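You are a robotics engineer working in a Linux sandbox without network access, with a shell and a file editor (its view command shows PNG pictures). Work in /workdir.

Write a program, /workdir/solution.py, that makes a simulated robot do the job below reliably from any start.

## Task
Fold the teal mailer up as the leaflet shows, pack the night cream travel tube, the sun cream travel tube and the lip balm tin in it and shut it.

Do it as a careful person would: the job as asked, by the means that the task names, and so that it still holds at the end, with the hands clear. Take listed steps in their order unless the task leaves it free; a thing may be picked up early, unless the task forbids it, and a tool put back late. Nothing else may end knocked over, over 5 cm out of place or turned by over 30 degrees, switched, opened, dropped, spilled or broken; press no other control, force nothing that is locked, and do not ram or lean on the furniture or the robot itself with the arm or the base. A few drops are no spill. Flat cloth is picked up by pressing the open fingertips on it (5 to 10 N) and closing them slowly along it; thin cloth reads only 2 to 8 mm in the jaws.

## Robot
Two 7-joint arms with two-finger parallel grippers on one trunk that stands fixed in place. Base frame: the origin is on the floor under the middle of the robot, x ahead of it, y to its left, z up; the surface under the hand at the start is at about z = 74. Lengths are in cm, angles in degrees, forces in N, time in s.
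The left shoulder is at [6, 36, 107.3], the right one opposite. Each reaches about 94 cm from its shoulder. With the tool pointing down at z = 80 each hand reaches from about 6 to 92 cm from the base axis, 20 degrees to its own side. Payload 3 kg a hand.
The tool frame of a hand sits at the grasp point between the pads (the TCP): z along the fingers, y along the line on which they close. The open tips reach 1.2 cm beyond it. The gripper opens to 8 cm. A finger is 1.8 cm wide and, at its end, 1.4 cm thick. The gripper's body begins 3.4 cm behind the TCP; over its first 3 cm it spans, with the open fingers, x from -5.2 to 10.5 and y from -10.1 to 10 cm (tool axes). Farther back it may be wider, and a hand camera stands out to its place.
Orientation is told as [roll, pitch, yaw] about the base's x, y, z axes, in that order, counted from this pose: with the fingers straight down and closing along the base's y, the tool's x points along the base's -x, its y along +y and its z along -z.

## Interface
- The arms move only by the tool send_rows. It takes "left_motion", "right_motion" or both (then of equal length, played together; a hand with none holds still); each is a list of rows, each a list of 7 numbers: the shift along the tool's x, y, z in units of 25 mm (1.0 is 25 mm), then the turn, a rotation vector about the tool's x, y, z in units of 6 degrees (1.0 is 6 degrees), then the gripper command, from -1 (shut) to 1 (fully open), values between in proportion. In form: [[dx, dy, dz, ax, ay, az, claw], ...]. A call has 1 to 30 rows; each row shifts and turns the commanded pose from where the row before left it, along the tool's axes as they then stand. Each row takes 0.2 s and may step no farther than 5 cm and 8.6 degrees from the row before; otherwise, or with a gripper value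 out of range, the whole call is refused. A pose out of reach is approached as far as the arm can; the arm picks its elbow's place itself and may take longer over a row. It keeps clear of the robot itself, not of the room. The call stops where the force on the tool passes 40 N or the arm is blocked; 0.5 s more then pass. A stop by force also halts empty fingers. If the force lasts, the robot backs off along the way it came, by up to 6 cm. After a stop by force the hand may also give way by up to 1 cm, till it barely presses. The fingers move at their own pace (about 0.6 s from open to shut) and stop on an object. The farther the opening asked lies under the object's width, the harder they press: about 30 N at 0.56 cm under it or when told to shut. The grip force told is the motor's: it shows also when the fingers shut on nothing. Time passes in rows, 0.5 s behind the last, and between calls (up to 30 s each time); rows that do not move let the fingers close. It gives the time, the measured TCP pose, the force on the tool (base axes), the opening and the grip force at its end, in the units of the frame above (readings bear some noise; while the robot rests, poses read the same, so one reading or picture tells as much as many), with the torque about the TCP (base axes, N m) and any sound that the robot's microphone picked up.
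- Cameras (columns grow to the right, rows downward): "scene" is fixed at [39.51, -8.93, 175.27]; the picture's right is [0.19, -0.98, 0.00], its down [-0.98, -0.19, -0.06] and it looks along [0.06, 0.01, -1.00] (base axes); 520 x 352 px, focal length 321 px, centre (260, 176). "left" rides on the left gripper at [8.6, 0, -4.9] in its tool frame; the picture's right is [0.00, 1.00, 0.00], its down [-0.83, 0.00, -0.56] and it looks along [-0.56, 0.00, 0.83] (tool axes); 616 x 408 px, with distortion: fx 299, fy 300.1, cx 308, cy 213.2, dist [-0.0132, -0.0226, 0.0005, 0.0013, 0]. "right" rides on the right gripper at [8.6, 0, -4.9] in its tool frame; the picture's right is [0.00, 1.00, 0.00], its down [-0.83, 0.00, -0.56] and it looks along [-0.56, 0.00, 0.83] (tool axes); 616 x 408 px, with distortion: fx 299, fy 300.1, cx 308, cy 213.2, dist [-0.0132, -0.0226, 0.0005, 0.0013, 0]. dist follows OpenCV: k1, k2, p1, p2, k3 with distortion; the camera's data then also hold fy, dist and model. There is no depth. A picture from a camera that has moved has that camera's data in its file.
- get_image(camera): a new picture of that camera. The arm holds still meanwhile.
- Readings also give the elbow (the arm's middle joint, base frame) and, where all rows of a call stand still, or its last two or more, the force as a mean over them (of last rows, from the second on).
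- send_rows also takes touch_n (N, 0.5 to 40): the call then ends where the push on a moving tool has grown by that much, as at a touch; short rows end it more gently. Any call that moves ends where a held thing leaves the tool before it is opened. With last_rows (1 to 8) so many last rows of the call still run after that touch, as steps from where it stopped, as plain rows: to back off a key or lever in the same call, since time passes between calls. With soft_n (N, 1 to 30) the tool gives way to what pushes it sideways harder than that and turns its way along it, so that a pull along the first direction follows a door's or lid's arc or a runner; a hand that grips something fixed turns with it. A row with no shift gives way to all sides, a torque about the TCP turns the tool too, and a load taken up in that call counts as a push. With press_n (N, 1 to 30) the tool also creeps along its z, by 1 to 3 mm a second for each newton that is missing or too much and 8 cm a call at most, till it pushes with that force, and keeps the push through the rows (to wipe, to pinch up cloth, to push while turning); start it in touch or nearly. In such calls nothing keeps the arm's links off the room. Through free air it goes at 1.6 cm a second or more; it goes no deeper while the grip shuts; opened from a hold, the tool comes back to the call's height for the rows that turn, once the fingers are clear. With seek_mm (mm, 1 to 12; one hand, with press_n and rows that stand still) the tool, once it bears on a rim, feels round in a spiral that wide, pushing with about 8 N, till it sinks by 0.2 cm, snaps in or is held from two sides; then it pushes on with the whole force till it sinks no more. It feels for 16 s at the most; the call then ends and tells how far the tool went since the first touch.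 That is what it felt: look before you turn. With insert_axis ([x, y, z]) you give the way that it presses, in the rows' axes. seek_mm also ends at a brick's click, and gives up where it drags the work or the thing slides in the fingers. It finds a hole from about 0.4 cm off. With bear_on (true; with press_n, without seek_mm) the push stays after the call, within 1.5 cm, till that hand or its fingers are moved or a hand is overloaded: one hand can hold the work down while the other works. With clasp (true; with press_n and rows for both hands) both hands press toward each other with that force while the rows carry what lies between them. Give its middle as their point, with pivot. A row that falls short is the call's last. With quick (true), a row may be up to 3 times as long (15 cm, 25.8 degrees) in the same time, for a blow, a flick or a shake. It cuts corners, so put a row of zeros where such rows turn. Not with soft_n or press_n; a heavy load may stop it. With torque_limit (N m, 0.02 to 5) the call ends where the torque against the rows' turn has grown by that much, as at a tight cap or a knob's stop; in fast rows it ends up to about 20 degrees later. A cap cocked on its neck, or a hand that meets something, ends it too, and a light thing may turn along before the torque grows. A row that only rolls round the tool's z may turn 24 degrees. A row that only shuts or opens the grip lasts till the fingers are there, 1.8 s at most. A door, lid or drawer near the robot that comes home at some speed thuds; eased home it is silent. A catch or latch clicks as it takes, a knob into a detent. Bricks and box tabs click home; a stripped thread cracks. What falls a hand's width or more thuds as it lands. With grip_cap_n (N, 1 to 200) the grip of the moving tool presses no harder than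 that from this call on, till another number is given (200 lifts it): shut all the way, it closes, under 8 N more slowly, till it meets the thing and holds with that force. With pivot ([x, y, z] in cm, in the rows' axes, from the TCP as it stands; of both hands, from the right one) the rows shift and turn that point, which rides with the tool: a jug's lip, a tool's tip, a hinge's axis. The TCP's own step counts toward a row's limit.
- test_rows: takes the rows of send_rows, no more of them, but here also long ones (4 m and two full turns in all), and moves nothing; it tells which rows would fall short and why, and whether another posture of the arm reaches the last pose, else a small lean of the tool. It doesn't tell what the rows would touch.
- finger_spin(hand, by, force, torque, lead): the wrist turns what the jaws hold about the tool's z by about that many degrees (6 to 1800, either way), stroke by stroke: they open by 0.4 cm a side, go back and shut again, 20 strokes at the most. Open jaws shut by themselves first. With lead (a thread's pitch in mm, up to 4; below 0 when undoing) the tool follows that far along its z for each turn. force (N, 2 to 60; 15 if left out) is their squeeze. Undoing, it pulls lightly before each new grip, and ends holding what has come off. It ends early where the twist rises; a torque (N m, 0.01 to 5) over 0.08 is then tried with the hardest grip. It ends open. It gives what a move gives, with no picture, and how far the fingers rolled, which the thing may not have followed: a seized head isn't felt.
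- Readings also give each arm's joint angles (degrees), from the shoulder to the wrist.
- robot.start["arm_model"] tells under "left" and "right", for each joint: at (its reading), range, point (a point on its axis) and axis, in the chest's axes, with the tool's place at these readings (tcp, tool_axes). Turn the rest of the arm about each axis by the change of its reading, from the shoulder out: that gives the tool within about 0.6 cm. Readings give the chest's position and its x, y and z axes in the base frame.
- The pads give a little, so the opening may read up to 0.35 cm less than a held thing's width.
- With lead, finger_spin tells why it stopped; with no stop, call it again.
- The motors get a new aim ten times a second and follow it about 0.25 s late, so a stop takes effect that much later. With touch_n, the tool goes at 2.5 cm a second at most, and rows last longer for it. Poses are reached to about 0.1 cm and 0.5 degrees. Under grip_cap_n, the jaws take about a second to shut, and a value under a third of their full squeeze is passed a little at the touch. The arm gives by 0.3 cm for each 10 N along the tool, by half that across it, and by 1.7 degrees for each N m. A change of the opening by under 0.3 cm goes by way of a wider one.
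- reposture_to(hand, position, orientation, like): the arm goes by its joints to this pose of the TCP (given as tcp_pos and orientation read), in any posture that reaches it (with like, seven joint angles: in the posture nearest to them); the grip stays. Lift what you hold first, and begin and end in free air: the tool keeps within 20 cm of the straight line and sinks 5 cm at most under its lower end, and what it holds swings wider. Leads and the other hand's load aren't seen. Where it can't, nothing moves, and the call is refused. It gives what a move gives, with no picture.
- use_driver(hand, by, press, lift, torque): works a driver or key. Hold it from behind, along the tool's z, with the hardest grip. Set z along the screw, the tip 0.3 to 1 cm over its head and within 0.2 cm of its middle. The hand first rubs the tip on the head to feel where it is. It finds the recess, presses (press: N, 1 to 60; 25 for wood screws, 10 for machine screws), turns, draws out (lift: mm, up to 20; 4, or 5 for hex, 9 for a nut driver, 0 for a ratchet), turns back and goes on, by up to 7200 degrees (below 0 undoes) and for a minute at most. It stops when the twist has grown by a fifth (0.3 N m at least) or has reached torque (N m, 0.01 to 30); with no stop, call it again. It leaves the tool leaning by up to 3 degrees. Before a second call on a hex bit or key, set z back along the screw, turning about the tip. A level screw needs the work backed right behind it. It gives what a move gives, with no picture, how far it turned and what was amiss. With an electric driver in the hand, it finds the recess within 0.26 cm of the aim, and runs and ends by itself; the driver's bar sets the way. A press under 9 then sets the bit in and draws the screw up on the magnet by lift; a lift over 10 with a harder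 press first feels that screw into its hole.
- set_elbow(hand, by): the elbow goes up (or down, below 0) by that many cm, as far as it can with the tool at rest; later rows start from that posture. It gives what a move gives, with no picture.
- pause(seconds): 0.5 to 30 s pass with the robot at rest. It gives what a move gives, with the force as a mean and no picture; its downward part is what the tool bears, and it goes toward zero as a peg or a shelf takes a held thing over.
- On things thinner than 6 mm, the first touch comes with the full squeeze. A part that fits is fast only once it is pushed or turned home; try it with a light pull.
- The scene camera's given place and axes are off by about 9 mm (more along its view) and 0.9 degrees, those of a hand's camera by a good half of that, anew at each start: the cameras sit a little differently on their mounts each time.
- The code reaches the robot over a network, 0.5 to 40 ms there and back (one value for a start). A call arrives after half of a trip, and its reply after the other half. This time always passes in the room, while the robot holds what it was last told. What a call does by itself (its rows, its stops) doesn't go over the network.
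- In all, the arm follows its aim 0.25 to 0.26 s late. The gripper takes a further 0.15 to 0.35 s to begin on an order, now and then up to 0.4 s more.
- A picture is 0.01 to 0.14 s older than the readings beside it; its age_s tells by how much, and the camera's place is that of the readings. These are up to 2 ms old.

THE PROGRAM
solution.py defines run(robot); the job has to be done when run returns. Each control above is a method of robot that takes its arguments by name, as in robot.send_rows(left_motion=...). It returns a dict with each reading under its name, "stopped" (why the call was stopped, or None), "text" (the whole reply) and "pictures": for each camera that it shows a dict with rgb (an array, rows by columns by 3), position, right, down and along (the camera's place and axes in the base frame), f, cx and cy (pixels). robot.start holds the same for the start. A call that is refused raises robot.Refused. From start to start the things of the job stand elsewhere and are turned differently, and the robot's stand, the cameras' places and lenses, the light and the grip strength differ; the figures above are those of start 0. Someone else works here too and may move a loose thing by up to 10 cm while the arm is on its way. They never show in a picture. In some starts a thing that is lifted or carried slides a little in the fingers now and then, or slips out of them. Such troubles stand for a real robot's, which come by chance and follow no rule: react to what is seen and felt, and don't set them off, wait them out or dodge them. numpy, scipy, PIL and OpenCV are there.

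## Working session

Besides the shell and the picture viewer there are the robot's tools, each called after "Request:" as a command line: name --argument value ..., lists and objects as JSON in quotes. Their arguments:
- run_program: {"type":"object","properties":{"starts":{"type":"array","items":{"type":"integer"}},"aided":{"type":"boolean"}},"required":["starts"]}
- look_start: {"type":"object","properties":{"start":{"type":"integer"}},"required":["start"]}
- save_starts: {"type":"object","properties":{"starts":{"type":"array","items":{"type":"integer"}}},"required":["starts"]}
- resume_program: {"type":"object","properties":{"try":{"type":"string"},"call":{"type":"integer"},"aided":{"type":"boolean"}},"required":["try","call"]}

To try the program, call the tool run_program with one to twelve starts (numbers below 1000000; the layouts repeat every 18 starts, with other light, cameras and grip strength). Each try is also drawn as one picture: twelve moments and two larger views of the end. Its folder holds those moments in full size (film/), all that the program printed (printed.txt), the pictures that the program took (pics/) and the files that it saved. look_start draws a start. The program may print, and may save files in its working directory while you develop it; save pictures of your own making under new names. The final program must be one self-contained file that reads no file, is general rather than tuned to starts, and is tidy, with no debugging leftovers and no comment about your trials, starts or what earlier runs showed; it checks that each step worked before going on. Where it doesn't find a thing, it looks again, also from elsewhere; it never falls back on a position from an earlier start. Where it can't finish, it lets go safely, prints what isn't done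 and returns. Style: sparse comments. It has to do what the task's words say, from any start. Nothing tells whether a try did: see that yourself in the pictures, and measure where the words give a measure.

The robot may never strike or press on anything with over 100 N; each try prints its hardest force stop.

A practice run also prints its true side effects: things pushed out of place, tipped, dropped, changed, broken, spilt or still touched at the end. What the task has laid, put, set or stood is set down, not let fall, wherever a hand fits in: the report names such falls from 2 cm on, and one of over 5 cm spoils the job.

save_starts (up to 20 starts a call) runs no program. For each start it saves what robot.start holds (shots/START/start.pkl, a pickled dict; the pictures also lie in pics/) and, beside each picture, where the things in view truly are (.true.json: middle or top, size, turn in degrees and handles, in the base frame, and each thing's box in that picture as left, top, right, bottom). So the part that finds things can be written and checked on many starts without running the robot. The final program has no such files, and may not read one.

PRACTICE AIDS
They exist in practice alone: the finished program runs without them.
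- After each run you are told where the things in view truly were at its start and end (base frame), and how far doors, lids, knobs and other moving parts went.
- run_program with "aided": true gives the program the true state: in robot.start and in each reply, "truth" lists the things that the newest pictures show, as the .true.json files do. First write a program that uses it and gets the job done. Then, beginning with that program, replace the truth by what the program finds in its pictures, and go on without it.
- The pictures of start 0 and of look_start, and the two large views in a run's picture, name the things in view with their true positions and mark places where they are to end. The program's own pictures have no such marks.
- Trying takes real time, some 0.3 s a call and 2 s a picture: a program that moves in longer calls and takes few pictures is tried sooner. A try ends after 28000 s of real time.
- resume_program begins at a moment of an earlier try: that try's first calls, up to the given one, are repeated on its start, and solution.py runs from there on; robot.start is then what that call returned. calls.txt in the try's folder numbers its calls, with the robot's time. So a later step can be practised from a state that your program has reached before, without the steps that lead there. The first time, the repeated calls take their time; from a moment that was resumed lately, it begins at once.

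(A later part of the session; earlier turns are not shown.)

```bash
cd /workdir; wc -l src/*.py dev/*.py; cat dev/t.py
```

```text
   225 src/10_core.py
    39 src/20_model.py
   188 src/30_vision.py
   105 src/35_things.py
    93 src/40_slide.py
   104 src/50_walls.py
    22 src/60_ears.py
    77 src/70_sides.py
    51 src/75_pack.py
    68 src/80_lid.py
   384 src/90_job.py
    44 dev/aid.py
   103 dev/base.py
    18 dev/cal1.py
     6 dev/carry.py
    25 dev/clear.py
    34 dev/common.py
     7 dev/ed.py
    63 dev/ik.py
    21 dev/lib.py
    25 dev/off.py
    14 dev/plan.py
   580 dev/sol_lid.py
     5 dev/t.py
    15 dev/t1.py
    11 dev/t_lid_end.py
    22 dev/t_probe.py
  2349 total
def run(robot):
    J=resumed(robot,'057_start0',79)
    if J.box.angle('front')<50: log('no front'); return
    u=J.until; J.until=lambda w,d,a,t=2:u(w,d,a,2)
    finish(J)
```

```bash
cd /workdir; cat src/10_core.py src/20_model.py
```

```text
"""Folds the mailer, packs the three items into it and shuts it. Lengths in cm, angles in degrees."""
from itertools import product

import cv2
import numpy as np
from scipy.ndimage import map_coordinates
from scipy.optimize import nnls
from scipy.spatial.transform import Rotation
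from scipy.stats import siegelslopes

X, Y, Z = np.eye(3)
DOWN = np.diag([-1.0, 1.0, -1.0])
SIDE = {'left': 1, 'right': -1}
OTHER = {'left': 'right', 'right': 'left'}

# Points of the finger ends in the tool frame; the camera is on the side of TRAIL.
TIP = np.array([0, 0, 1.23])
LEAD = np.array([-0.88, 0, 1.23])
TRAIL = np.array([0.88, 0, 1.23])
CAMERA_AT = np.array([8.6, 0, -4.9])
CAMERA_AXES = np.array([[0, -.827, -.562], [1, 0, 0], [0, -.562, .827]])


class Trouble(Exception):
    """A step went wrong; it may be tried again."""


class GiveUp(Exception):
    """The job cannot be finished."""


def vec(*a):
    return np.array(a, float)


def norm(a):
    return float(np.linalg.norm(a))


def unit(a):
    return np.asarray(a, float) / norm(a)


def cos(a):
    return np.cos(np.radians(a))


def sin(a):
    return np.sin(np.radians(a))


def wrap(a):
    return (a + 180) % 360 - 180


def heading(d):
    return float(np.degrees(np.arctan2(d[1], d[0])))


def level(a):
    return vec(cos(a), sin(a), 0)


def from_rotvec(v):
    return cv2.Rodrigues(np.radians(np.asarray(v, float)))[0]


def rot(axis, deg):
    return from_rotvec(unit(axis) * deg)


def rotvec(R):
    return np.degrees(Rotation.from_matrix(R).as_rotvec())


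def lean(out, deg=0, roll=0):
    """Tool axes: camera towards out, wrist leaning that way by deg and sideways by roll."""
    out = unit(out)
    return rot(np.cross(Z, out), deg) @ np.column_stack([out, np.cross(out, Z), -Z]) @ rot(X, roll)


def split(R, hand):
    """A tool orientation as its yaw, within the range of that wrist, and its tilt."""
    axis = np.cross(Z, -R[:, 2])
    tilt = np.zeros(3) if norm(axis) < 1e-9 else unit(axis) * np.degrees(np.arctan2(norm(axis), -R[2, 2]))
    middle = -76 * SIDE[hand]
    return np.r_[middle + wrap(heading(-from_rotvec(-tilt) @ R[:, 0]) - middle), tilt]


def join(q):
    return from_rotvec(q[1:]) @ rot(Z, q[0]) @ DOWN


def eased(p, R, width):
    """Poses that come down on this one ever more slowly."""
    return [(p + z * Z, R, width) for z in (2.6, 1.2, .45, .1, 0)]


class Frame:
    """A level frame; that of the mailer also holds the angles of its creases."""

    def __init__(self, origin, yaw, angles=None):
        self.origin, self.yaw, self.R = np.array(origin, float), float(wrap(yaw)), rot(Z, yaw)
        self.angles = angles or {}

    def world(self, p):
        return self.origin + np.asarray(p, float) @ self.R.T

    def local(self, p):
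        return (np.asarray(p, float) - self.origin) @ self.R

    def put(self, p, R, width=None, point=TIP):
        """The tool pose that brings a point of the tool to p."""
        R = self.R @ R
        return self.world(p) - R @ point, R, width

    def turned(self, about, deg):
        return Frame(about + rot(Z, deg) @ (self.origin - about), self.yaw + deg, self.angles)

    def angle(self, name):
        return self.angles.get(name, 0)

    def moved(self, shift):
        return Frame(self.origin + shift, self.yaw, self.angles)

    def bent(self, angles):
        return Frame(self.origin, self.yaw, {**self.angles, **angles})


class Hands:
    def __init__(self, robot):
        self.robot, self.read = robot, dict(robot.start)
        self.aim = {h: self.pose(h) for h in SIDE}
        self.grip = {h: self.width(h) for h in SIDE}
        self.bearing = None

    def pose(self, h):
        R = Rotation.from_euler('xyz', self.read[h + '_orientation'], degrees=True).as_matrix()
        return vec(*self.read[h + '_tcp_pos']), R @ DOWN

    def point(self, h, point=TIP):
        p, R = self.pose(h)
        return p + R @ point

    def force(self, h):
        return vec(*self.read[h + '_ft_force'])

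    def width(self, h):
        return self.read[h + '_gripper_width']

    def call(self, name, **args):
        try:
            reply = getattr(self.robot, name)(**args)
        except self.robot.Refused as refusal:
            raise Trouble(str(refusal))
        self.read.update(reply)
        return reply

    def plan(self, ways, step, turn):
        """Cuts the ways between poses into steps of one row each."""
        now = {h: (self.aim[h][0], split(self.aim[h][1], h), self.grip[h]) for h in ways}
        steps = {h: [] for h in ways}
        for goals in zip(*ways.values()):
            new = {h: (np.array(p, float), split(R, h), now[h][2] if w is None else w) for h, (p, R, w) in zip(ways, goals)}
            n = max(max(norm(new[h][0] - now[h][0]) / step, norm(new[h][1] - now[h][1]) / turn) for h in ways)
            n = max(1, int(np.ceil(n - 1e-6)))
            for h in ways:
                (p0, q0, _), (p1, q1, w) = now[h], new[h]
                steps[h] += [(p0 + (p1 - p0) * t, join(q0 + (q1 - q0) * t), w) for t in np.arange(1, n + 1) / n]
            now = new
        return steps

    def rows(self, h, steps):
        rows, (p0, R0) = [], self.aim[h]
        for p, R, w in steps:
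            rows.append([*map(float, R0.T @ (p - p0) / 2.5), *map(float, rotvec(R0.T @ R) / 6), float(np.clip(w / 4 - 1, -1, 1))])
            p0, R0 = p, R
        return rows

    def move(self, ways, step=3.0, turn=7.0, miss=3.0, may_stop=False, **options):
        """Plays poses (position, axes, opening) with one hand or both; False if an allowed stop ended them."""
        steps = self.plan(ways, step, turn)
        for i in range(0, len(next(iter(steps.values()))), 30):
            part = {h: steps[h][i:i + 30] for h in ways}
            reply = self.call('send_rows', **{h + '_motion': self.rows(h, part[h]) for h in ways}, **options)
            off = max(norm(self.pose(h)[0] - part[h][-1][0]) for h in ways)
            cut = reply['stopped'] or off > (.4 if 'out of reach' in reply['text'] else 2) and 'press_n' not in options
            for h in ways:
                self.aim[h], self.grip[h] = self.pose(h) if cut or 'press_n' in options else part[h][-1][:2], part[h][-1][2]
            if reply['stopped'] and not (may_stop or 'touch_n' in options):
                raise Trouble(reply['stopped'])
            if cut and not reply['stopped'] and max(norm(self.aim[h][0] - ways[h][-1][0]) for h in ways) > miss:
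                raise Trouble('a pose was out of reach')
            if cut:
                return not reply['stopped']
        return True

    def go(self, h, *poses, **options):
        return self.move({h: poses}, **options)

    def stay(self, hands, rows, width=None, **options):
        hands = [hands] if isinstance(hands, str) else hands
        return self.move({h: [(*self.aim[h], width)] * rows for h in hands}, **options)

    def press(self, h, force, rows=7):
        """Presses straight down; the push stays until the hand is moved."""
        self.bearing = h if self.bearing is None or self.force(self.bearing)[2] < 4 else self.bearing
        return self.stay(h, rows, press_n=force, insert_axis=[*map(float, -self.aim[h][1][2])])

    def away(self, shifts, **options):
        """Moves hands off what they touch."""
        self.move({h: [(self.aim[h][0] + d, self.aim[h][1], None)] for h, d in shifts.items()}, miss=np.inf, **options)
        for h in shifts:
            self.aim[h] = self.pose(h)

    def straighten(self, h, p, R):
        """Brings an arm that has wound itself up, or is stuck short of this pose, back to its plain posture."""
        plain = vec(20, -5, -7, 129, 0, 56, -76)
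        if norm(self.pose(h)[0] - self.aim[h][0]) > .35 or norm(rotvec(self.pose(h)[1].T @ self.aim[h][1])) > 1.5:
            log('   resync', h, self.pose(h)[0] - self.aim[h][0], rotvec(self.pose(h)[1].T @ self.aim[h][1]))  #DBG
            self.aim[h] = self.pose(h)
        if norm(self.pose(h)[0] - p) > 3 or max(abs(self.read[h + '_joint angles'] - plain)[[0, 2, 4]]) > 40:
            orientation = Rotation.from_matrix(R @ DOWN).as_euler('xyz', degrees=True)
            self.call('reposture_to', hand=h, position=p.tolist(), orientation=orientation.tolist(), like=plain.tolist())
            self.aim[h] = self.pose(h)


def mirrored(half):
    return half + [(-x, y) for x, y in half[::-1]]


def side_panels(s):
    def part(parent, hinge, outline):
        return parent, (s * hinge, 0), s * X, [(s * x, y) for x, y in outline]

    ear = [(9, 5.9), (14.2, 5.9), (14.2, 9.2), (11.9, 10.8), (9, 10.9)]
    return {('front ear', s): part('front', 9, [(x, -y) for x, y in ear]),
            ('back ear', s): part('back', 9, ear),
            ('outer', s): part('base', 9.33, [(9.33, -5.8), (14.82, -5.8), (14.82, 5.8), (9.33, 5.8)]),
            ('top', s): part(('outer', s), 14.82, [(14.82, -5.4), (15.5, -5.4), (15.5, 5.4), (14.82, 5.4)]),
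            ('inner', s): part(('top', s), 15.5, [(15.5, -5.3), (20.8, -5.05), (20.8, 5.05), (15.5, 5.3)]),
            ('wing', s): part('lid', 8.2, [(8.2, 11.2), (10.3, 12.3), (11.65, 13.9), (12.75, 15.9), (12.75, 19.8), (8.2, 21.5)])}


# The flat blank: x to the right, y towards the lid. Each panel: parent, point on its crease, way out from it, outline.
PANELS = {
    'base': (None, None, None, mirrored([(9.33, -5.65), (9.33, 5.65)])),
    'front': ('base', (0, -5.65), -Y, mirrored([(.01, -10), (.8, -10.35), (1.1, -11.1), (9, -11.1), (9, -5.65)])),
    'back': ('base', (0, 5.65), Y, mirrored([(9, 5.65), (9, 11.15)])),
    'lid': ('back', (0, 11.15), Y, mirrored([(8.2, 11.15), (8.2, 22.1)])),
    'tuck': ('lid', (0, 22.1), Y, mirrored([(7.7, 22.1), (7.7, 25.4), (7.05, 26.35), (6.1, 27)])),
    **side_panels(1), **side_panels(-1)}


def folded(angles):
    """For each panel, the turn and shift that take it from the flat blank to its folded place."""
    places = {}
    for name, (parent, crease, out, _) in PANELS.items():
        R, t = places.get(parent, (np.eye(3), np.zeros(3)))
        if angles.get(name):
            c, turn = vec(*crease, .15), from_rotvec((out[1] * angles[name], -out[0] * angles[name], 0))
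            R, t = R @ turn, t + R @ (c - turn @ c)
        places[name] = R, t
    return places
```

```bash
cd /workdir; cat src/40_slide.py src/50_walls.py
```

```text
# Places on the right half of the flat blank where a finger can push: x, y, outward heading.
RIM = [(7, -11.1, -90), (14.2, -8.4, 0), (18.3, -5.17, -87), (20.8, 0, 0), (18.3, 5.17, 87), (14.2, 8.4, 0),
       (12.75, 17.8, 0), (10.9, 20.5, 69), (7.7, 24.4, 0), (4.5, 27, 90)]
RIM += [(-x, y, 180 - a) for x, y, a in RIM]
MIDDLE = vec(0, 5.5, 0)


def centred(middle, yaw):
    return Frame(middle - rot(Z, yaw) @ MIDDLE, yaw)


def between(a, b, t):
    return centred((1 - t) * a.world(MIDDLE) + t * b.world(MIDDLE), a.yaw + t * wrap(b.yaw - a.yaw))


def pusher(h, frames, place, table):
    """The heading of the camera for this hand at a rim place; None where it has no room or reach."""
    x, y, a = place
    tips = np.array([f.world(vec(x, y, 0) + 1.4 * level(a)) for f in frames])
    reach = np.linalg.norm(tips[:, :2] - (6, 36 * SIDE[h]), axis=1)
    if table.room(tips).min() < 1.8 or reach.min() < 28 or reach.max() > 78:
        return None
    camera = a if abs(wrap(frames[1].yaw + a - 90 * SIDE[h])) < 100 else a + 180
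    corners = vec(x, y, 0) + 1.4 * level(a) + np.array([(10, 0, 0), (3, 10, 0), (3, -10, 0), (-3, 10, 0), (-3, -10, 0)]) @ rot(Z, camera).T
    return camera if min(table.room(f.world(corners)).min() for f in frames) > .3 else None


def push_places(box, goal, table):
    """The two rim places from which the blank is best pushed to goal, with their cost."""
    frames = [between(box, goal, t) for t in (0, .5, 1)]
    rooms = [table.room(np.vstack(spots(between(box, goal, t), CORNERS))).min() for t in np.linspace(0, 1, 7)]
    best = (np.inf, None)
    if min(rooms) < min(rooms[0] - .1, 2):
        return best
    shift, spin, radius = goal.world(MIDDLE) - box.world(MIDDLE), np.radians(wrap(goal.yaw - box.yaw)), 13.5
    loads = [unit(np.r_[(shift @ f.R)[:2], radius * spin]) for f in frames]
    usable = [[(*place, camera) for place in RIM if (camera := pusher(h, frames, place, table)) is not None] for h in SIDE]
    for left, right in product(*usable):
        ends = np.array([f.world([[*left[:2], 0], [*right[:2], 0]]) for f in frames])
        span = norm(ends[0, 0] - ends[0, 1])
        slant = max(abs(wrap(heading(a - b) - 90)) for a, b in ends)
        if span < 22 or slant > 75:
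            continue
        for cone in (3, 10, 17, 24, 31):
            pushes = [(vec(x, y, 0) - MIDDLE, -level(a + c)) for x, y, a, _ in (left, right) for c in (-cone, cone)]
            A = np.array([[f[0], f[1], np.cross(p, f)[2] / radius] for p, f in pushes]).T
            fits = [nnls(A, w) for w in loads]
            if max(r for _, r in fits) < .02:
                cost = cone + max(slant - 50, 0) + 8 * max(x.sum() for x, _ in fits) + 30 * (span < 26)
                best = min(best, (cost, {'left': left, 'right': right}), key=lambda b: b[0])
                break
    return best


def plan_push(box, goal, table):
    """The next stroke: the blank is turned where there is most room, then brought to goal."""
    turn, now, end = wrap(goal.yaw - box.yaw), box.world(MIDDLE), goal.world(MIDDLE)
    aside = end + max(49 - end[0], 0) * X
    plans = []
    for most in (60, 45, 30, 15, 0):
        part = np.clip(turn, -most, most)
        for to in (end if abs(turn - part) < 4 else aside, vec(aside[0], *now[1:]), now):
            if abs(part) > 3 or norm(to - now) > (3 if to is not end else .2):
                cost, places = push_places(box, centred(to, box.yaw + part), table)
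                plans.append((cost + .6 * abs(turn - part) + 15 * (to is not end) + norm(to - end), centred(to, box.yaw + part), places))
    cost, to, places = min(plans, key=lambda plan: plan[0], default=(0, None, None))
    if places is None:
        raise Trouble('there is no room to push the blank')
    return to, places


def push_blank(H, box, goal, places):
    """Two fingertips, just clear of the table, push the flat blank by its rim."""
    def poses(t, off, z):
        f = between(box, goal, t)
        return {h: f.put(vec(x, y, z[h]) + (off + .88) * level(a), lean(level(camera)), 0) for h, (x, y, a, camera) in places.items()}

    hover = {h: .4 for h in SIDE}
    high, low = poses(0, 1, {h: 9 for h in SIDE}), poses(0, 1, hover)
    H.move({h: [high[h], *eased(*low[h])] for h in SIDE})
    n = int(np.ceil(max(norm(poses(1, 0, hover)[h][0] - poses(0, 0, hover)[h][0]) for h in SIDE) / 3))
    for i, (t, off) in enumerate([(0, 1), (0, 1), (0, 0)] + [(i / n, 0) for i in range(1, n + 1)]):
        heights = {h: box.local(H.point(h))[2] for h in SIDE}
        if any(heights[h] > .22 and H.force(h)[2] > 2.5 for h in SIDE):
            log('   riding at', t, heights)  #DBG
            break
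        for h in SIDE:
            hover[h] -= (.9 if i == 0 else .4) * (heights[h] - .115 - .02 * max(H.force(h)[2] - 1, 0))
        if not H.move({h: [p] for h, p in poses(t, off, hover).items()}, step=.55 if off == 0 else .08, may_stop=True):
            break
    H.away({h: 9 * Z for h in SIDE})


def hold(H, h, box, p, R, width, force, up=10):
    """Presses the card to the table."""
    p = vec(*p)
    H.go(h, box.put(p + up * Z, R, width, TRAIL), *eased(*box.put(p + .35 * Z, R, width, TRAIL)))
    H.press(h, force)


def arc(out, a, r, x=0):
    """The place on the outside of the front or back wall, raised by a, at r from its crease."""
    return out * (5.65 + r * cos(a) + .15 * sin(a)) + x * X + Z * (.15 + r * sin(a) - .15 * cos(a))


def fold_front(H, box):
    """The wall juts out over the table edge; a finger gets under it and folds it well past upright."""
    near = np.interp(box.origin[0], [39.3, 43.7], [1, 0])
    tilt, radius, depth = 33 - 18 * near, 4.6 + .25 * near, 1.9 + 1.3 * near
    H.go('right', *[box.put((0, -5.65 - r, z), lean(-Y, t), 4, LEAD)
                    for r, z, t in ((7.3, 8, .7 * tilt), (7.3, -depth, .75 * tilt), (radius, -depth, tilt))])
    hold(H, 'left', box, (0, 1.3, .3), lean(Y, 33), 8, 16)
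    st(H, 'under', box)  #DBG
    way = [box.put(arc(-Y, a, np.interp(a, [0, 40, 140], [radius, 4.55, 4.4])),
                   lean(-Y, np.interp(a, [0, 30, 70, 140], [tilt + 2, 42 - 22 * near, 43, 42])), 4, LEAD) for a in range(0, 144, 6)]
    H.go('right', box.put((0, -5.65 - radius, -1), lean(-Y, tilt), 4, LEAD), *way, step=1)
    st(H, 'front over', box)  #DBG
    H.go('right', *way[:11:-2], box.put((0, -10, 9), lean(-Y, 25), 4, LEAD))
    H.away({'left': 12 * Z})
    H.away({'left': box.R @ vec(-20, 0, 8)})


def pinch_front(H, h, box, x, tilt=0, depth=2.6):
    R, y = lean(-SIDE[h] * X, tilt), -5.65 - max(1.05, 3 * cos(box.angle('front')))
    H.go(h, box.put((x, y, 10), R, 5), box.put((x, y, 5.6 - depth), R, 5))
    H.go(h, box.put((x, -5.65, 5.6 - depth), R, 3), step=.5)
    H.stay(h, 4, 0)
    if H.width(h) > .9:
        raise Trouble('the front wall is not alone between the fingers')


def hold_front(H, h, box, x, tilt=25, depth=2.6):
    pinch_front(H, h, box, x, tilt, depth)
    H.press(h, 10, 6)
    st(H, 'hold', box, [h])  #DBG


def tipped(box, pose, point, axis, deg):
    """A pose turned about a line of the mailer's frame."""
    c, R = box.world(point), rot(box.R @ axis, deg)
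    return c + R @ (pose[0] - c), R @ pose[1], None


def swung(box, pose, crease, deg):
    return tipped(box, pose, (0, crease, .15), X, deg)


def release_front(H, h, box, loose, lift=.35):
    """A loose wall is led back before the fingers open, so that it does not shove the blank."""
    back = 16 * loose
    H.go(h, swung(box, (H.aim[h][0] + lift * Z, H.aim[h][1]), -5.65, back), turn=4)
    H.stay(h, 3, 4)
    H.away({h: rot(box.R @ X, back) @ Z * 10})


def drag(H, box, goal, loose):
    """Slides the mailer to goal by its front wall."""
    pinch_front(H, 'right', box, 0, depth=3 if loose else 2.5)
    grip = box.local(H.aim['right'][0]), box.R.T @ H.aim['right'][1]
    turn, n = wrap(goal.yaw - box.yaw), 2 + int(abs(wrap(goal.yaw - box.yaw)) / 4.5 + norm(goal.origin - box.origin) / 4)
    frames = [Frame(box.origin + (goal.origin - box.origin) * t, box.yaw + turn * t) for t in np.linspace(0, 1, n)]
    H.go('right', *[f.put(grip[0] + .25 * Z, grip[1], 0, 0 * Z) for f in frames], goal.put(*grip, 0, 0 * Z))
    st(H, 'dragged', goal, ['right'])  #DBG
    release_front(H, 'right', goal, loose, 0)


def fold_back(H, box):
    """The left hand tips the blank on its side so that a right finger gets under the tuck, which levers the back wall over."""
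    angles = np.arange(max(box.angle('back') - 14, 5.3), 140, 4.)
    way = [box.put(arc(Y, a, np.interp(a, [6, 25, 85, 125], [19.4, 19.8, 19.5, 17]), np.interp(a, [45, 115], [-3.5, 4])),
                   lean(-Y, -np.interp(a, [6, 45, 85, 136], [50, 40, 32, 22])), 0, TRAIL) for a in angles]
    p, R, _ = way[0]
    p = p + box.R @ Y * 3.6
    H.go('right', (p + 12 * Z, R, 0), (p, R, 0))
    if box.angle('back') < 15:
        pinch_front(H, 'left', box, -5, 30, 2.6)
        low = swung(box, H.aim['left'], -5.65, 92 - box.angle('front'))
        H.go('left', low, *[tipped(box, low, (14.5, 0, 0), Y, a) for a in (7, 15)], turn=4)
        st(H, 'tipped', box)  #DBG
        log('   torque', vec(*H.read['left_ft_torque']) @ box.R, [(k[12:], v['centre']) for k, v in things(H).items() if 'tuck' in k or 'wing' in k])  #DBG
        H.go('right', way[0], step=1)
        H.go('left', tipped(box, low, (14.5, 0, 0), Y, 7), (low[0] + .2 * Z, *low[1:]), turn=4)
        st(H, 'lowered', box)  #DBG
        H.stay('left', 3, 4)
        st(H, 'opened', box)  #DBG
        H.away({'left': box.R @ vec(-2, -3, 10)})
        st(H, 'away', box)  #DBG
    hold(H, 'left', box, (-15, -1.5, .3), lean(-X, 33), 4.5, 14, up=14)
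    st(H, 'under', box)  #DBG
    H.go('right', *way, miss=12)
    H.stay('right', 14)
    st(H, 'back over', box)  #DBG
    reached = np.argmin([norm(p - H.aim['right'][0]) for p, _, _ in way])
    H.go('right', *[pose for pose, a in zip(way, angles[:reached]) if a > 58][::-2], box.put((-2, 21, 19), lean(-Y, -25), 0, TRAIL))
    H.away({'left': box.R @ vec(-4, 0, 12)})
```

```bash
cd /workdir; cat src/60_ears.py src/70_sides.py src/75_pack.py src/80_lid.py
```

```text
def back_ear_way(box, s):
    """The outer finger of the open hand sweeps the ear round while the hand swings clear of the lid."""
    way, wall = [], box.angle('back')
    flat = (5.3, min(4.77 + (3.05 * cos(wall) - 1.15) / sin(wall), 1.3 + 9 * cos(wall) / sin(wall)), 3.2, 90, 8, 18, 2.6)
    for x, y, z, swing, tilt, roll, width in (
            (14.2, 9.6, 9, 0, 30, 6, 4), (13.3, 9.3, 2.3, 0, 30, 6, 4), (13.2, 5.6, 2.3, 5, 28, 8, 4), (12.6, 4.1, 2.4, 25, 24, 10, 4),
            (11.5, 3.1, 2.5, 50, 14, 10, 4), (9.9, 2.8, 2.6, 75, 6, 10, 2.6), (8.2, 3.0, 2.7, 90, 5, 13, 2.6), (6.1, 3.8, 2.8, 90, 6, 18, 2.6),
            *[flat] * 12, (6.3, 3.6, 3, 90, 6, 18, 2.6), (9.5, 3, 3, 90, 5, 10, 2.6), (10, 2.5, 9, 90, 4, 5, 2.6)):
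        R = lean(vec(s * cos(swing), -sin(swing), 0), tilt, -s * roll)
        way.append(box.put((s * x, y, z), R, width, vec(0, -s * width / 2, 1.23)))
    return way


def front_ear_way(box, s):
    R, way = lean(s * X), []
    for e in range(0, 151, 15):
        push = vec(-s * sin(e), cos(e), 0)
        way.append(vec(9 * s, -5.65, 2.9) + 3.4 * vec(s * cos(e), sin(e), 0) - push * (.15 + .9 * abs(sin(e)) + 1.5 * abs(cos(e))))
    start, end = way[0] - 1.8 * Y, vec(11.8 * s, -2.4, 2.9)
    return [box.put(p, R, 0) for p in [start + 7 * Z, start, *way, way[7], end, end + 7 * Z]]


def across(box, s, x, y, z, tilt, width, edge):
    """Fingers closing across a side wall; the point is edge inwards of the middle between their tips."""
    return box.put((s * x, y, z), lean(-Y, 0, -s * tilt), width, vec(0, s * edge, 1.23))


def raise_way(box, s, angles):
    return [across(box, s, 9.33 + 10.8 * cos(a) + .15 * sin(a), np.interp(a, [20, 70], [-3.1, -1.5]),
                   .15 + 10.8 * sin(a) - .15 * cos(a), np.interp(a, [8, 30], [25, 35]), 0, 1.4) for a in angles]


def lift_side(H, h, box):
    """The holder tips the box back so that a finger gets under the flat side, which is then raised."""
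    s, holder = -SIDE[h], OTHER[h]
    H.away({holder: .35 * Z})
    flat = H.aim[holder]
    H.go(holder, *[swung(box, flat, 5.65, -a) for a in (7, 14, 20, 26)])
    st(H, 'tipped', box)  #DBG
    H.go(h, *[across(box, s, x, -3.1, z, tilt, 0, 1.4) for x, z, tilt in ((23, 9, 25), (23, 1.6, 25), (20.4, 1.6, 25), (19.9, 2, 28))])
    H.go(holder, *[swung(box, flat, 5.65, -a) for a in (20, 14, 7, 0)])
    H.press(holder, 10, 5)
    st(H, 'caught', box)  #DBG
    H.go(h, *raise_way(box, s, (16, 24, 32, 45, 60, 75, 90, 100)), step=1.5)
    st(H, 'lifted', box)  #DBG


def raise_side(H, h, box):
    """Raises a side that already stands ajar."""
    s = -SIDE[h]
    H.go(h, across(box, s, 22, -2.5, 15, 20, 0, 1.4), *eased(*across(box, s, 22.8, -3.1, 2.8, 30, 0, 1.4)))
    H.go(h, *raise_way(box, s, (16, 24, 35, 45, 60, 75, 90)), step=1.5)
    st(H, 'raised', box)  #DBG


def roll_side(H, h, box):
    """Raises a side, rolls its inner wall over the ears, pinches the double wall and presses it home with the palm."""
    s, wall = -SIDE[h], box.angle(('outer', -SIDE[h]))
    if box.angle(('top', s)) + box.angle(('inner', s)) > 60:
        wall = min(wall, 62) - 6
        over = [across(box, s, 9.33 + r * cos(a) + .2 * sin(a), -1.5, .15 + r * sin(a) - .2 * cos(a), np.interp(a, [45, 88], [42, 17]), 4, -2)
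                for a, r in ((wall + 15, 18), (wall, 9), (wall, 4.9), (60, 4.9), (75, 4.8), (88, 4.7))]
        H.go(h, *over[:2])
        over = over[2:]
    else:
        (raise_side if wall > 24 else lift_side)(H, h, box)
        over = [across(box, s, 9.2 + r * cos(a) + .2 * sin(a), -1.5, 5.95 + r * sin(a) - .2 * cos(a), tilt, w, w / 2 + 1.4)
                for a, r, tilt, w in ((105, 4.7, 35, 0), (120, 4.6, 32, 2), (135, 4.6, 28, 4), (150, 4.6, 22, 4))]
        over.append(across(box, s, 10, -1.5, 5.6, 17, 4, -2))
    H.go(h, *over, *[across(box, s, x, -1.5, z, tilt, 4, -2) for x, z, tilt in ((9.7, 4.6, 12), (9.6, 3.6, 6), (9.8, 1.8, 0))], step=1)
    st(H, 'rolled', box)  #DBG
    H.go(h, across(box, s, 9, -1.5, 1.7, 0, 0, 0), step=.5)
    H.stay(h, 4, 0)
    st(H, 'pinched', box)  #DBG
    H.stay(h, 3, 2)
    H.press(h, 12)
    st(H, 'seated', box)  #DBG
    H.stay(h, 2, 4)
    H.away({h: 9 * Z})


def brace(H, box):
    """The level left hand draws the left back ear forward, which sets the back wall upright, and bears on both left ears."""
    corner, wall = vec(-.9, -3.4, 1.23), box.angle('back')
    first = 5.65 + 5.25 * cos(wall) - 2.2 * sin(wall)

    def pose(x, y, z):
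        return box.put((-x, y, z), lean(X, -82) @ rot(Z, -np.interp(y, [3.4, 5], [0, 4])), 6.8, corner)

    H.go('left', box.put((-30, -6, 23), lean(-Y), 6.8), pose(17, first, 12), pose(14, first, 6.5), pose(8.1, first, 6.5))
    H.press('left', 6, 9)
    st(H, 'touch', box, ['left'], corner)  #DBG
    for y in np.linspace(first, 3.3, 2 + int(abs(first - 3.3)))[1:]:
        z = box.local(H.point('left', corner))[2]
        H.go('left', pose(8.1, y, z), step=.15, press_n=6, insert_axis=(-H.aim['left'][1][2]).tolist())
    H.press('left', 16, 8)
    st(H, 'braced', box, ['left'], corner)  #DBG


# Where each item is to lie in the box, in the order of packing.
SLOTS = {'lip balm tin': (0, -2.9), 'sun cream tube': (3.95, .2), 'night cream tube': (-3.95, .2)}


def spine(name, item):
    return item.world(np.outer(np.linspace(-4, 4, 5) * (ITEMS[name][0] is TUBE), X))


def apart(a, b):
    return float(np.linalg.norm(np.atleast_2d(a)[:, None, :2] - np.atleast_2d(b)[:, :2], axis=2).min())


def grip_pose(h, name, item, others):
    """A tube is gripped across its middle, the tin so that the fingers have most room."""
    if ITEMS[name][0] is TUBE:
        middle = 180 - 76 * SIDE[h]
        return item.world((.3, 0, 1.85)), lean(level(middle + np.clip(wrap(item.yaw - middle), -155, 155)))

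    def room(a):
        return min(apart([item.origin + s * 4.2 * level(a + 90) for s in (1, -1)], others), 5) - abs(a - 180) / 200

    return item.world((0, 0, 1.85)), lean(level(max((180, 140, 220, 100, 260), key=room)))


def parking_place(name, item, others, sweep, table):
    """The nearest place on the item's side where it is out of the way."""
    side, first = np.sign(item.origin[1]), max(table.edge.origin[0] + 8, 46)
    places = np.array([(x, side * y, table.z) for x in np.arange(first, 70) for y in np.arange(37, 54)])
    costs = [norm(p - item.origin) + 9 * max(7 - room, 0) + 9 * max(33 - apart(p, sweep), 0)
             + 9 * max(9 - apart(spine(name, Frame(p, 180)), others), 0) + .5 * abs(p[0] - 56)
             for p, room in zip(places, table.room(places, standing=True))]
    return Frame(places[np.argmin(costs)], 180)


def seat(view, name):
    """The picture row at which the coloured part of the held item begins."""
    u, v = int(view.data['cx']), int(view.data['cy'])
    return int(np.argmax(coloured(view, name)[v + 20:, u - 12:u + 12].mean(1) > .5))


def covered(view, box, name):
    """The places in the box, a ninth of a square centimetre each, that show the colour of this item."""
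    places = np.array([(x / 3, y / 3, 1.4) for x in range(-25, 26) for y in range(-15, 17)])
    return places[view.sample(coloured(view, name), view.project(box.world(places))) > .5]


def free_slot(name, taken):
    x, y = SLOTS[name]
    return min((x, -x, 0), key=lambda x: max((abs(taken[:, 0] - x) < 1.2).sum(), 25)), y


def lid_point(along, deep, angle):
    """A place on the lid, seen from the side; angle counts from upright."""
    return vec(0, 5.65, 5.65) + along * vec(0, -sin(angle), cos(angle)) - deep * vec(0, cos(angle), sin(angle))


def fold_wing(H, h, box):
    """The hand reaches in from the side, sweeps the wing round and pinches it flat against the lid."""
    s = -SIDE[h]

    def pose(x, y, width=3.4, z=12.4):
        return box.put((s * x, y, z), lean(s * X, 72), width, LEAD + vec(0, width / 2 * s, 0))

    sweep = [(8.2 + 3.6 * cos(w) + .15 * sin(w), 6.9 - 3.6 * sin(w) + .15 * cos(w)) for w in (0, 20, 40, 60, 80)]
    H.go(h, pose(18, 10, z=18), pose(15, 10), pose(11.8, 10))
    H.go(h, *[pose(x, y) for x, y in [*sweep, (8.3, 2.8), (7.4, 2.5), (5.4, 2.5)]], step=1.2)
    H.go(h, pose(5.4, 3.9, 2.2), step=.4)
    H.go(h, pose(5.4, 5.65, 0), step=.4)
    H.stay(h, 5)
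    st(H, 'wing pinched', box)  #DBG
    H.go(h, pose(5.4, 3.2), step=.4)
    H.go(h, pose(6, 2.8), pose(13, 2.8), pose(18, 2.8, z=18), step=1.5)


def fold_tuck(H, box):
    """The right hand grips the tuck by its corner, creases it and brings the lid halfway down."""
    def pose(lid, fold, width=0, back=0):
        turn, R = rot(X, lid + fold), lean(X, 68)
        return box.put(lid_point(10.95, 0, lid) + turn @ (vec(5.6, 0, 2.1) - back * R[:, 2]), turn @ R, width)

    lid, fold = (box.angle(name) * (box.angle(name) > 8) for name in ('lid', 'tuck'))
    H.go('right', pose(lid, fold, 5, 9), pose(lid, fold, 5))
    H.stay('right', 4, 0)
    H.press('right', 5, 5)
    st(H, 'tuck held', box, ['right'])  #DBG
    way = ((0, 26), (0, 52), (2, 76), (10, 55), (20, 42), (30, 36), (40, 32), (48, 28))
    H.go('right', *[pose(a, b) for a, b in way if a > lid or fold == 0], step=1, turn=5)
    st(H, 'tuck carried', box, ['right'])  #DBG


def shut_lid(H, box, held):
    """The left hand backs the box and presses the lid, while a right finger steers the tuck in behind the front wall."""
    def press(angle, back=0):
        slope = 90 - angle + np.degrees(np.arcsin((.15 - .2 * cos(angle) + 1.3 * sin(angle)) / 8))
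        return box.put(vec(-1, 5.85, 4.35) + back * vec(0, .65, .76), rot(X, -slope) @ lean(-X, 12), 8, TIP + 4 * Y)

    def push(angle, fold, radius, off=0):
        p = lid_point(10.95 + radius * cos(fold) + (.15 + off) * sin(fold), radius * sin(fold) - (.15 + off) * cos(fold), angle)
        return box.put(p + np.interp(angle, [58, 68], [.35, 0]) * Y, lean(-Y, np.interp(angle + fold, [110, 170], [10, 35])), 0, LEAD)

    H.go('left', press(50, 8), press(50, 2))
    H.go('left', press(52), step=1)
    st(H, 'lid met', box)  #DBG
    if held:
        H.stay('right', 3, 4)
        H.away({'right': Z - 9 * H.aim['right'][1][:, 2]})
    H.go('left', press(58), step=1)
    H.go('right', box.put((14, -14, 20), lean(X, 10), 0), box.put((0, -14, 18), lean(-Y, 10), 0), push(58, 35, 3.5, 2))
    H.go('right', *[push(58, fold, r) for fold, r in ((50, 3.5), (65, 3.5), (80, 3.5), (95, 3.3), (116, 3.2))], step=1)
    st(H, 'tuck pushed', box)  #DBG
    for angle, fold, r in ((63, 115, 3), (68, 111, 2.6), (73, 107, 2.2)):
        H.move({'right': [push(angle, fold, r)], 'left': [press(angle)]}, step=1)
        st(H, 'down', box)  #DBG
    H.away({'right': box.R @ vec(0, -5, 3)})
    H.go('left', press(80), press(86), press(91), step=.5, turn=3)
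    st(H, 'shut', box)  #DBG
    H.go('left', press(91, 6))
```

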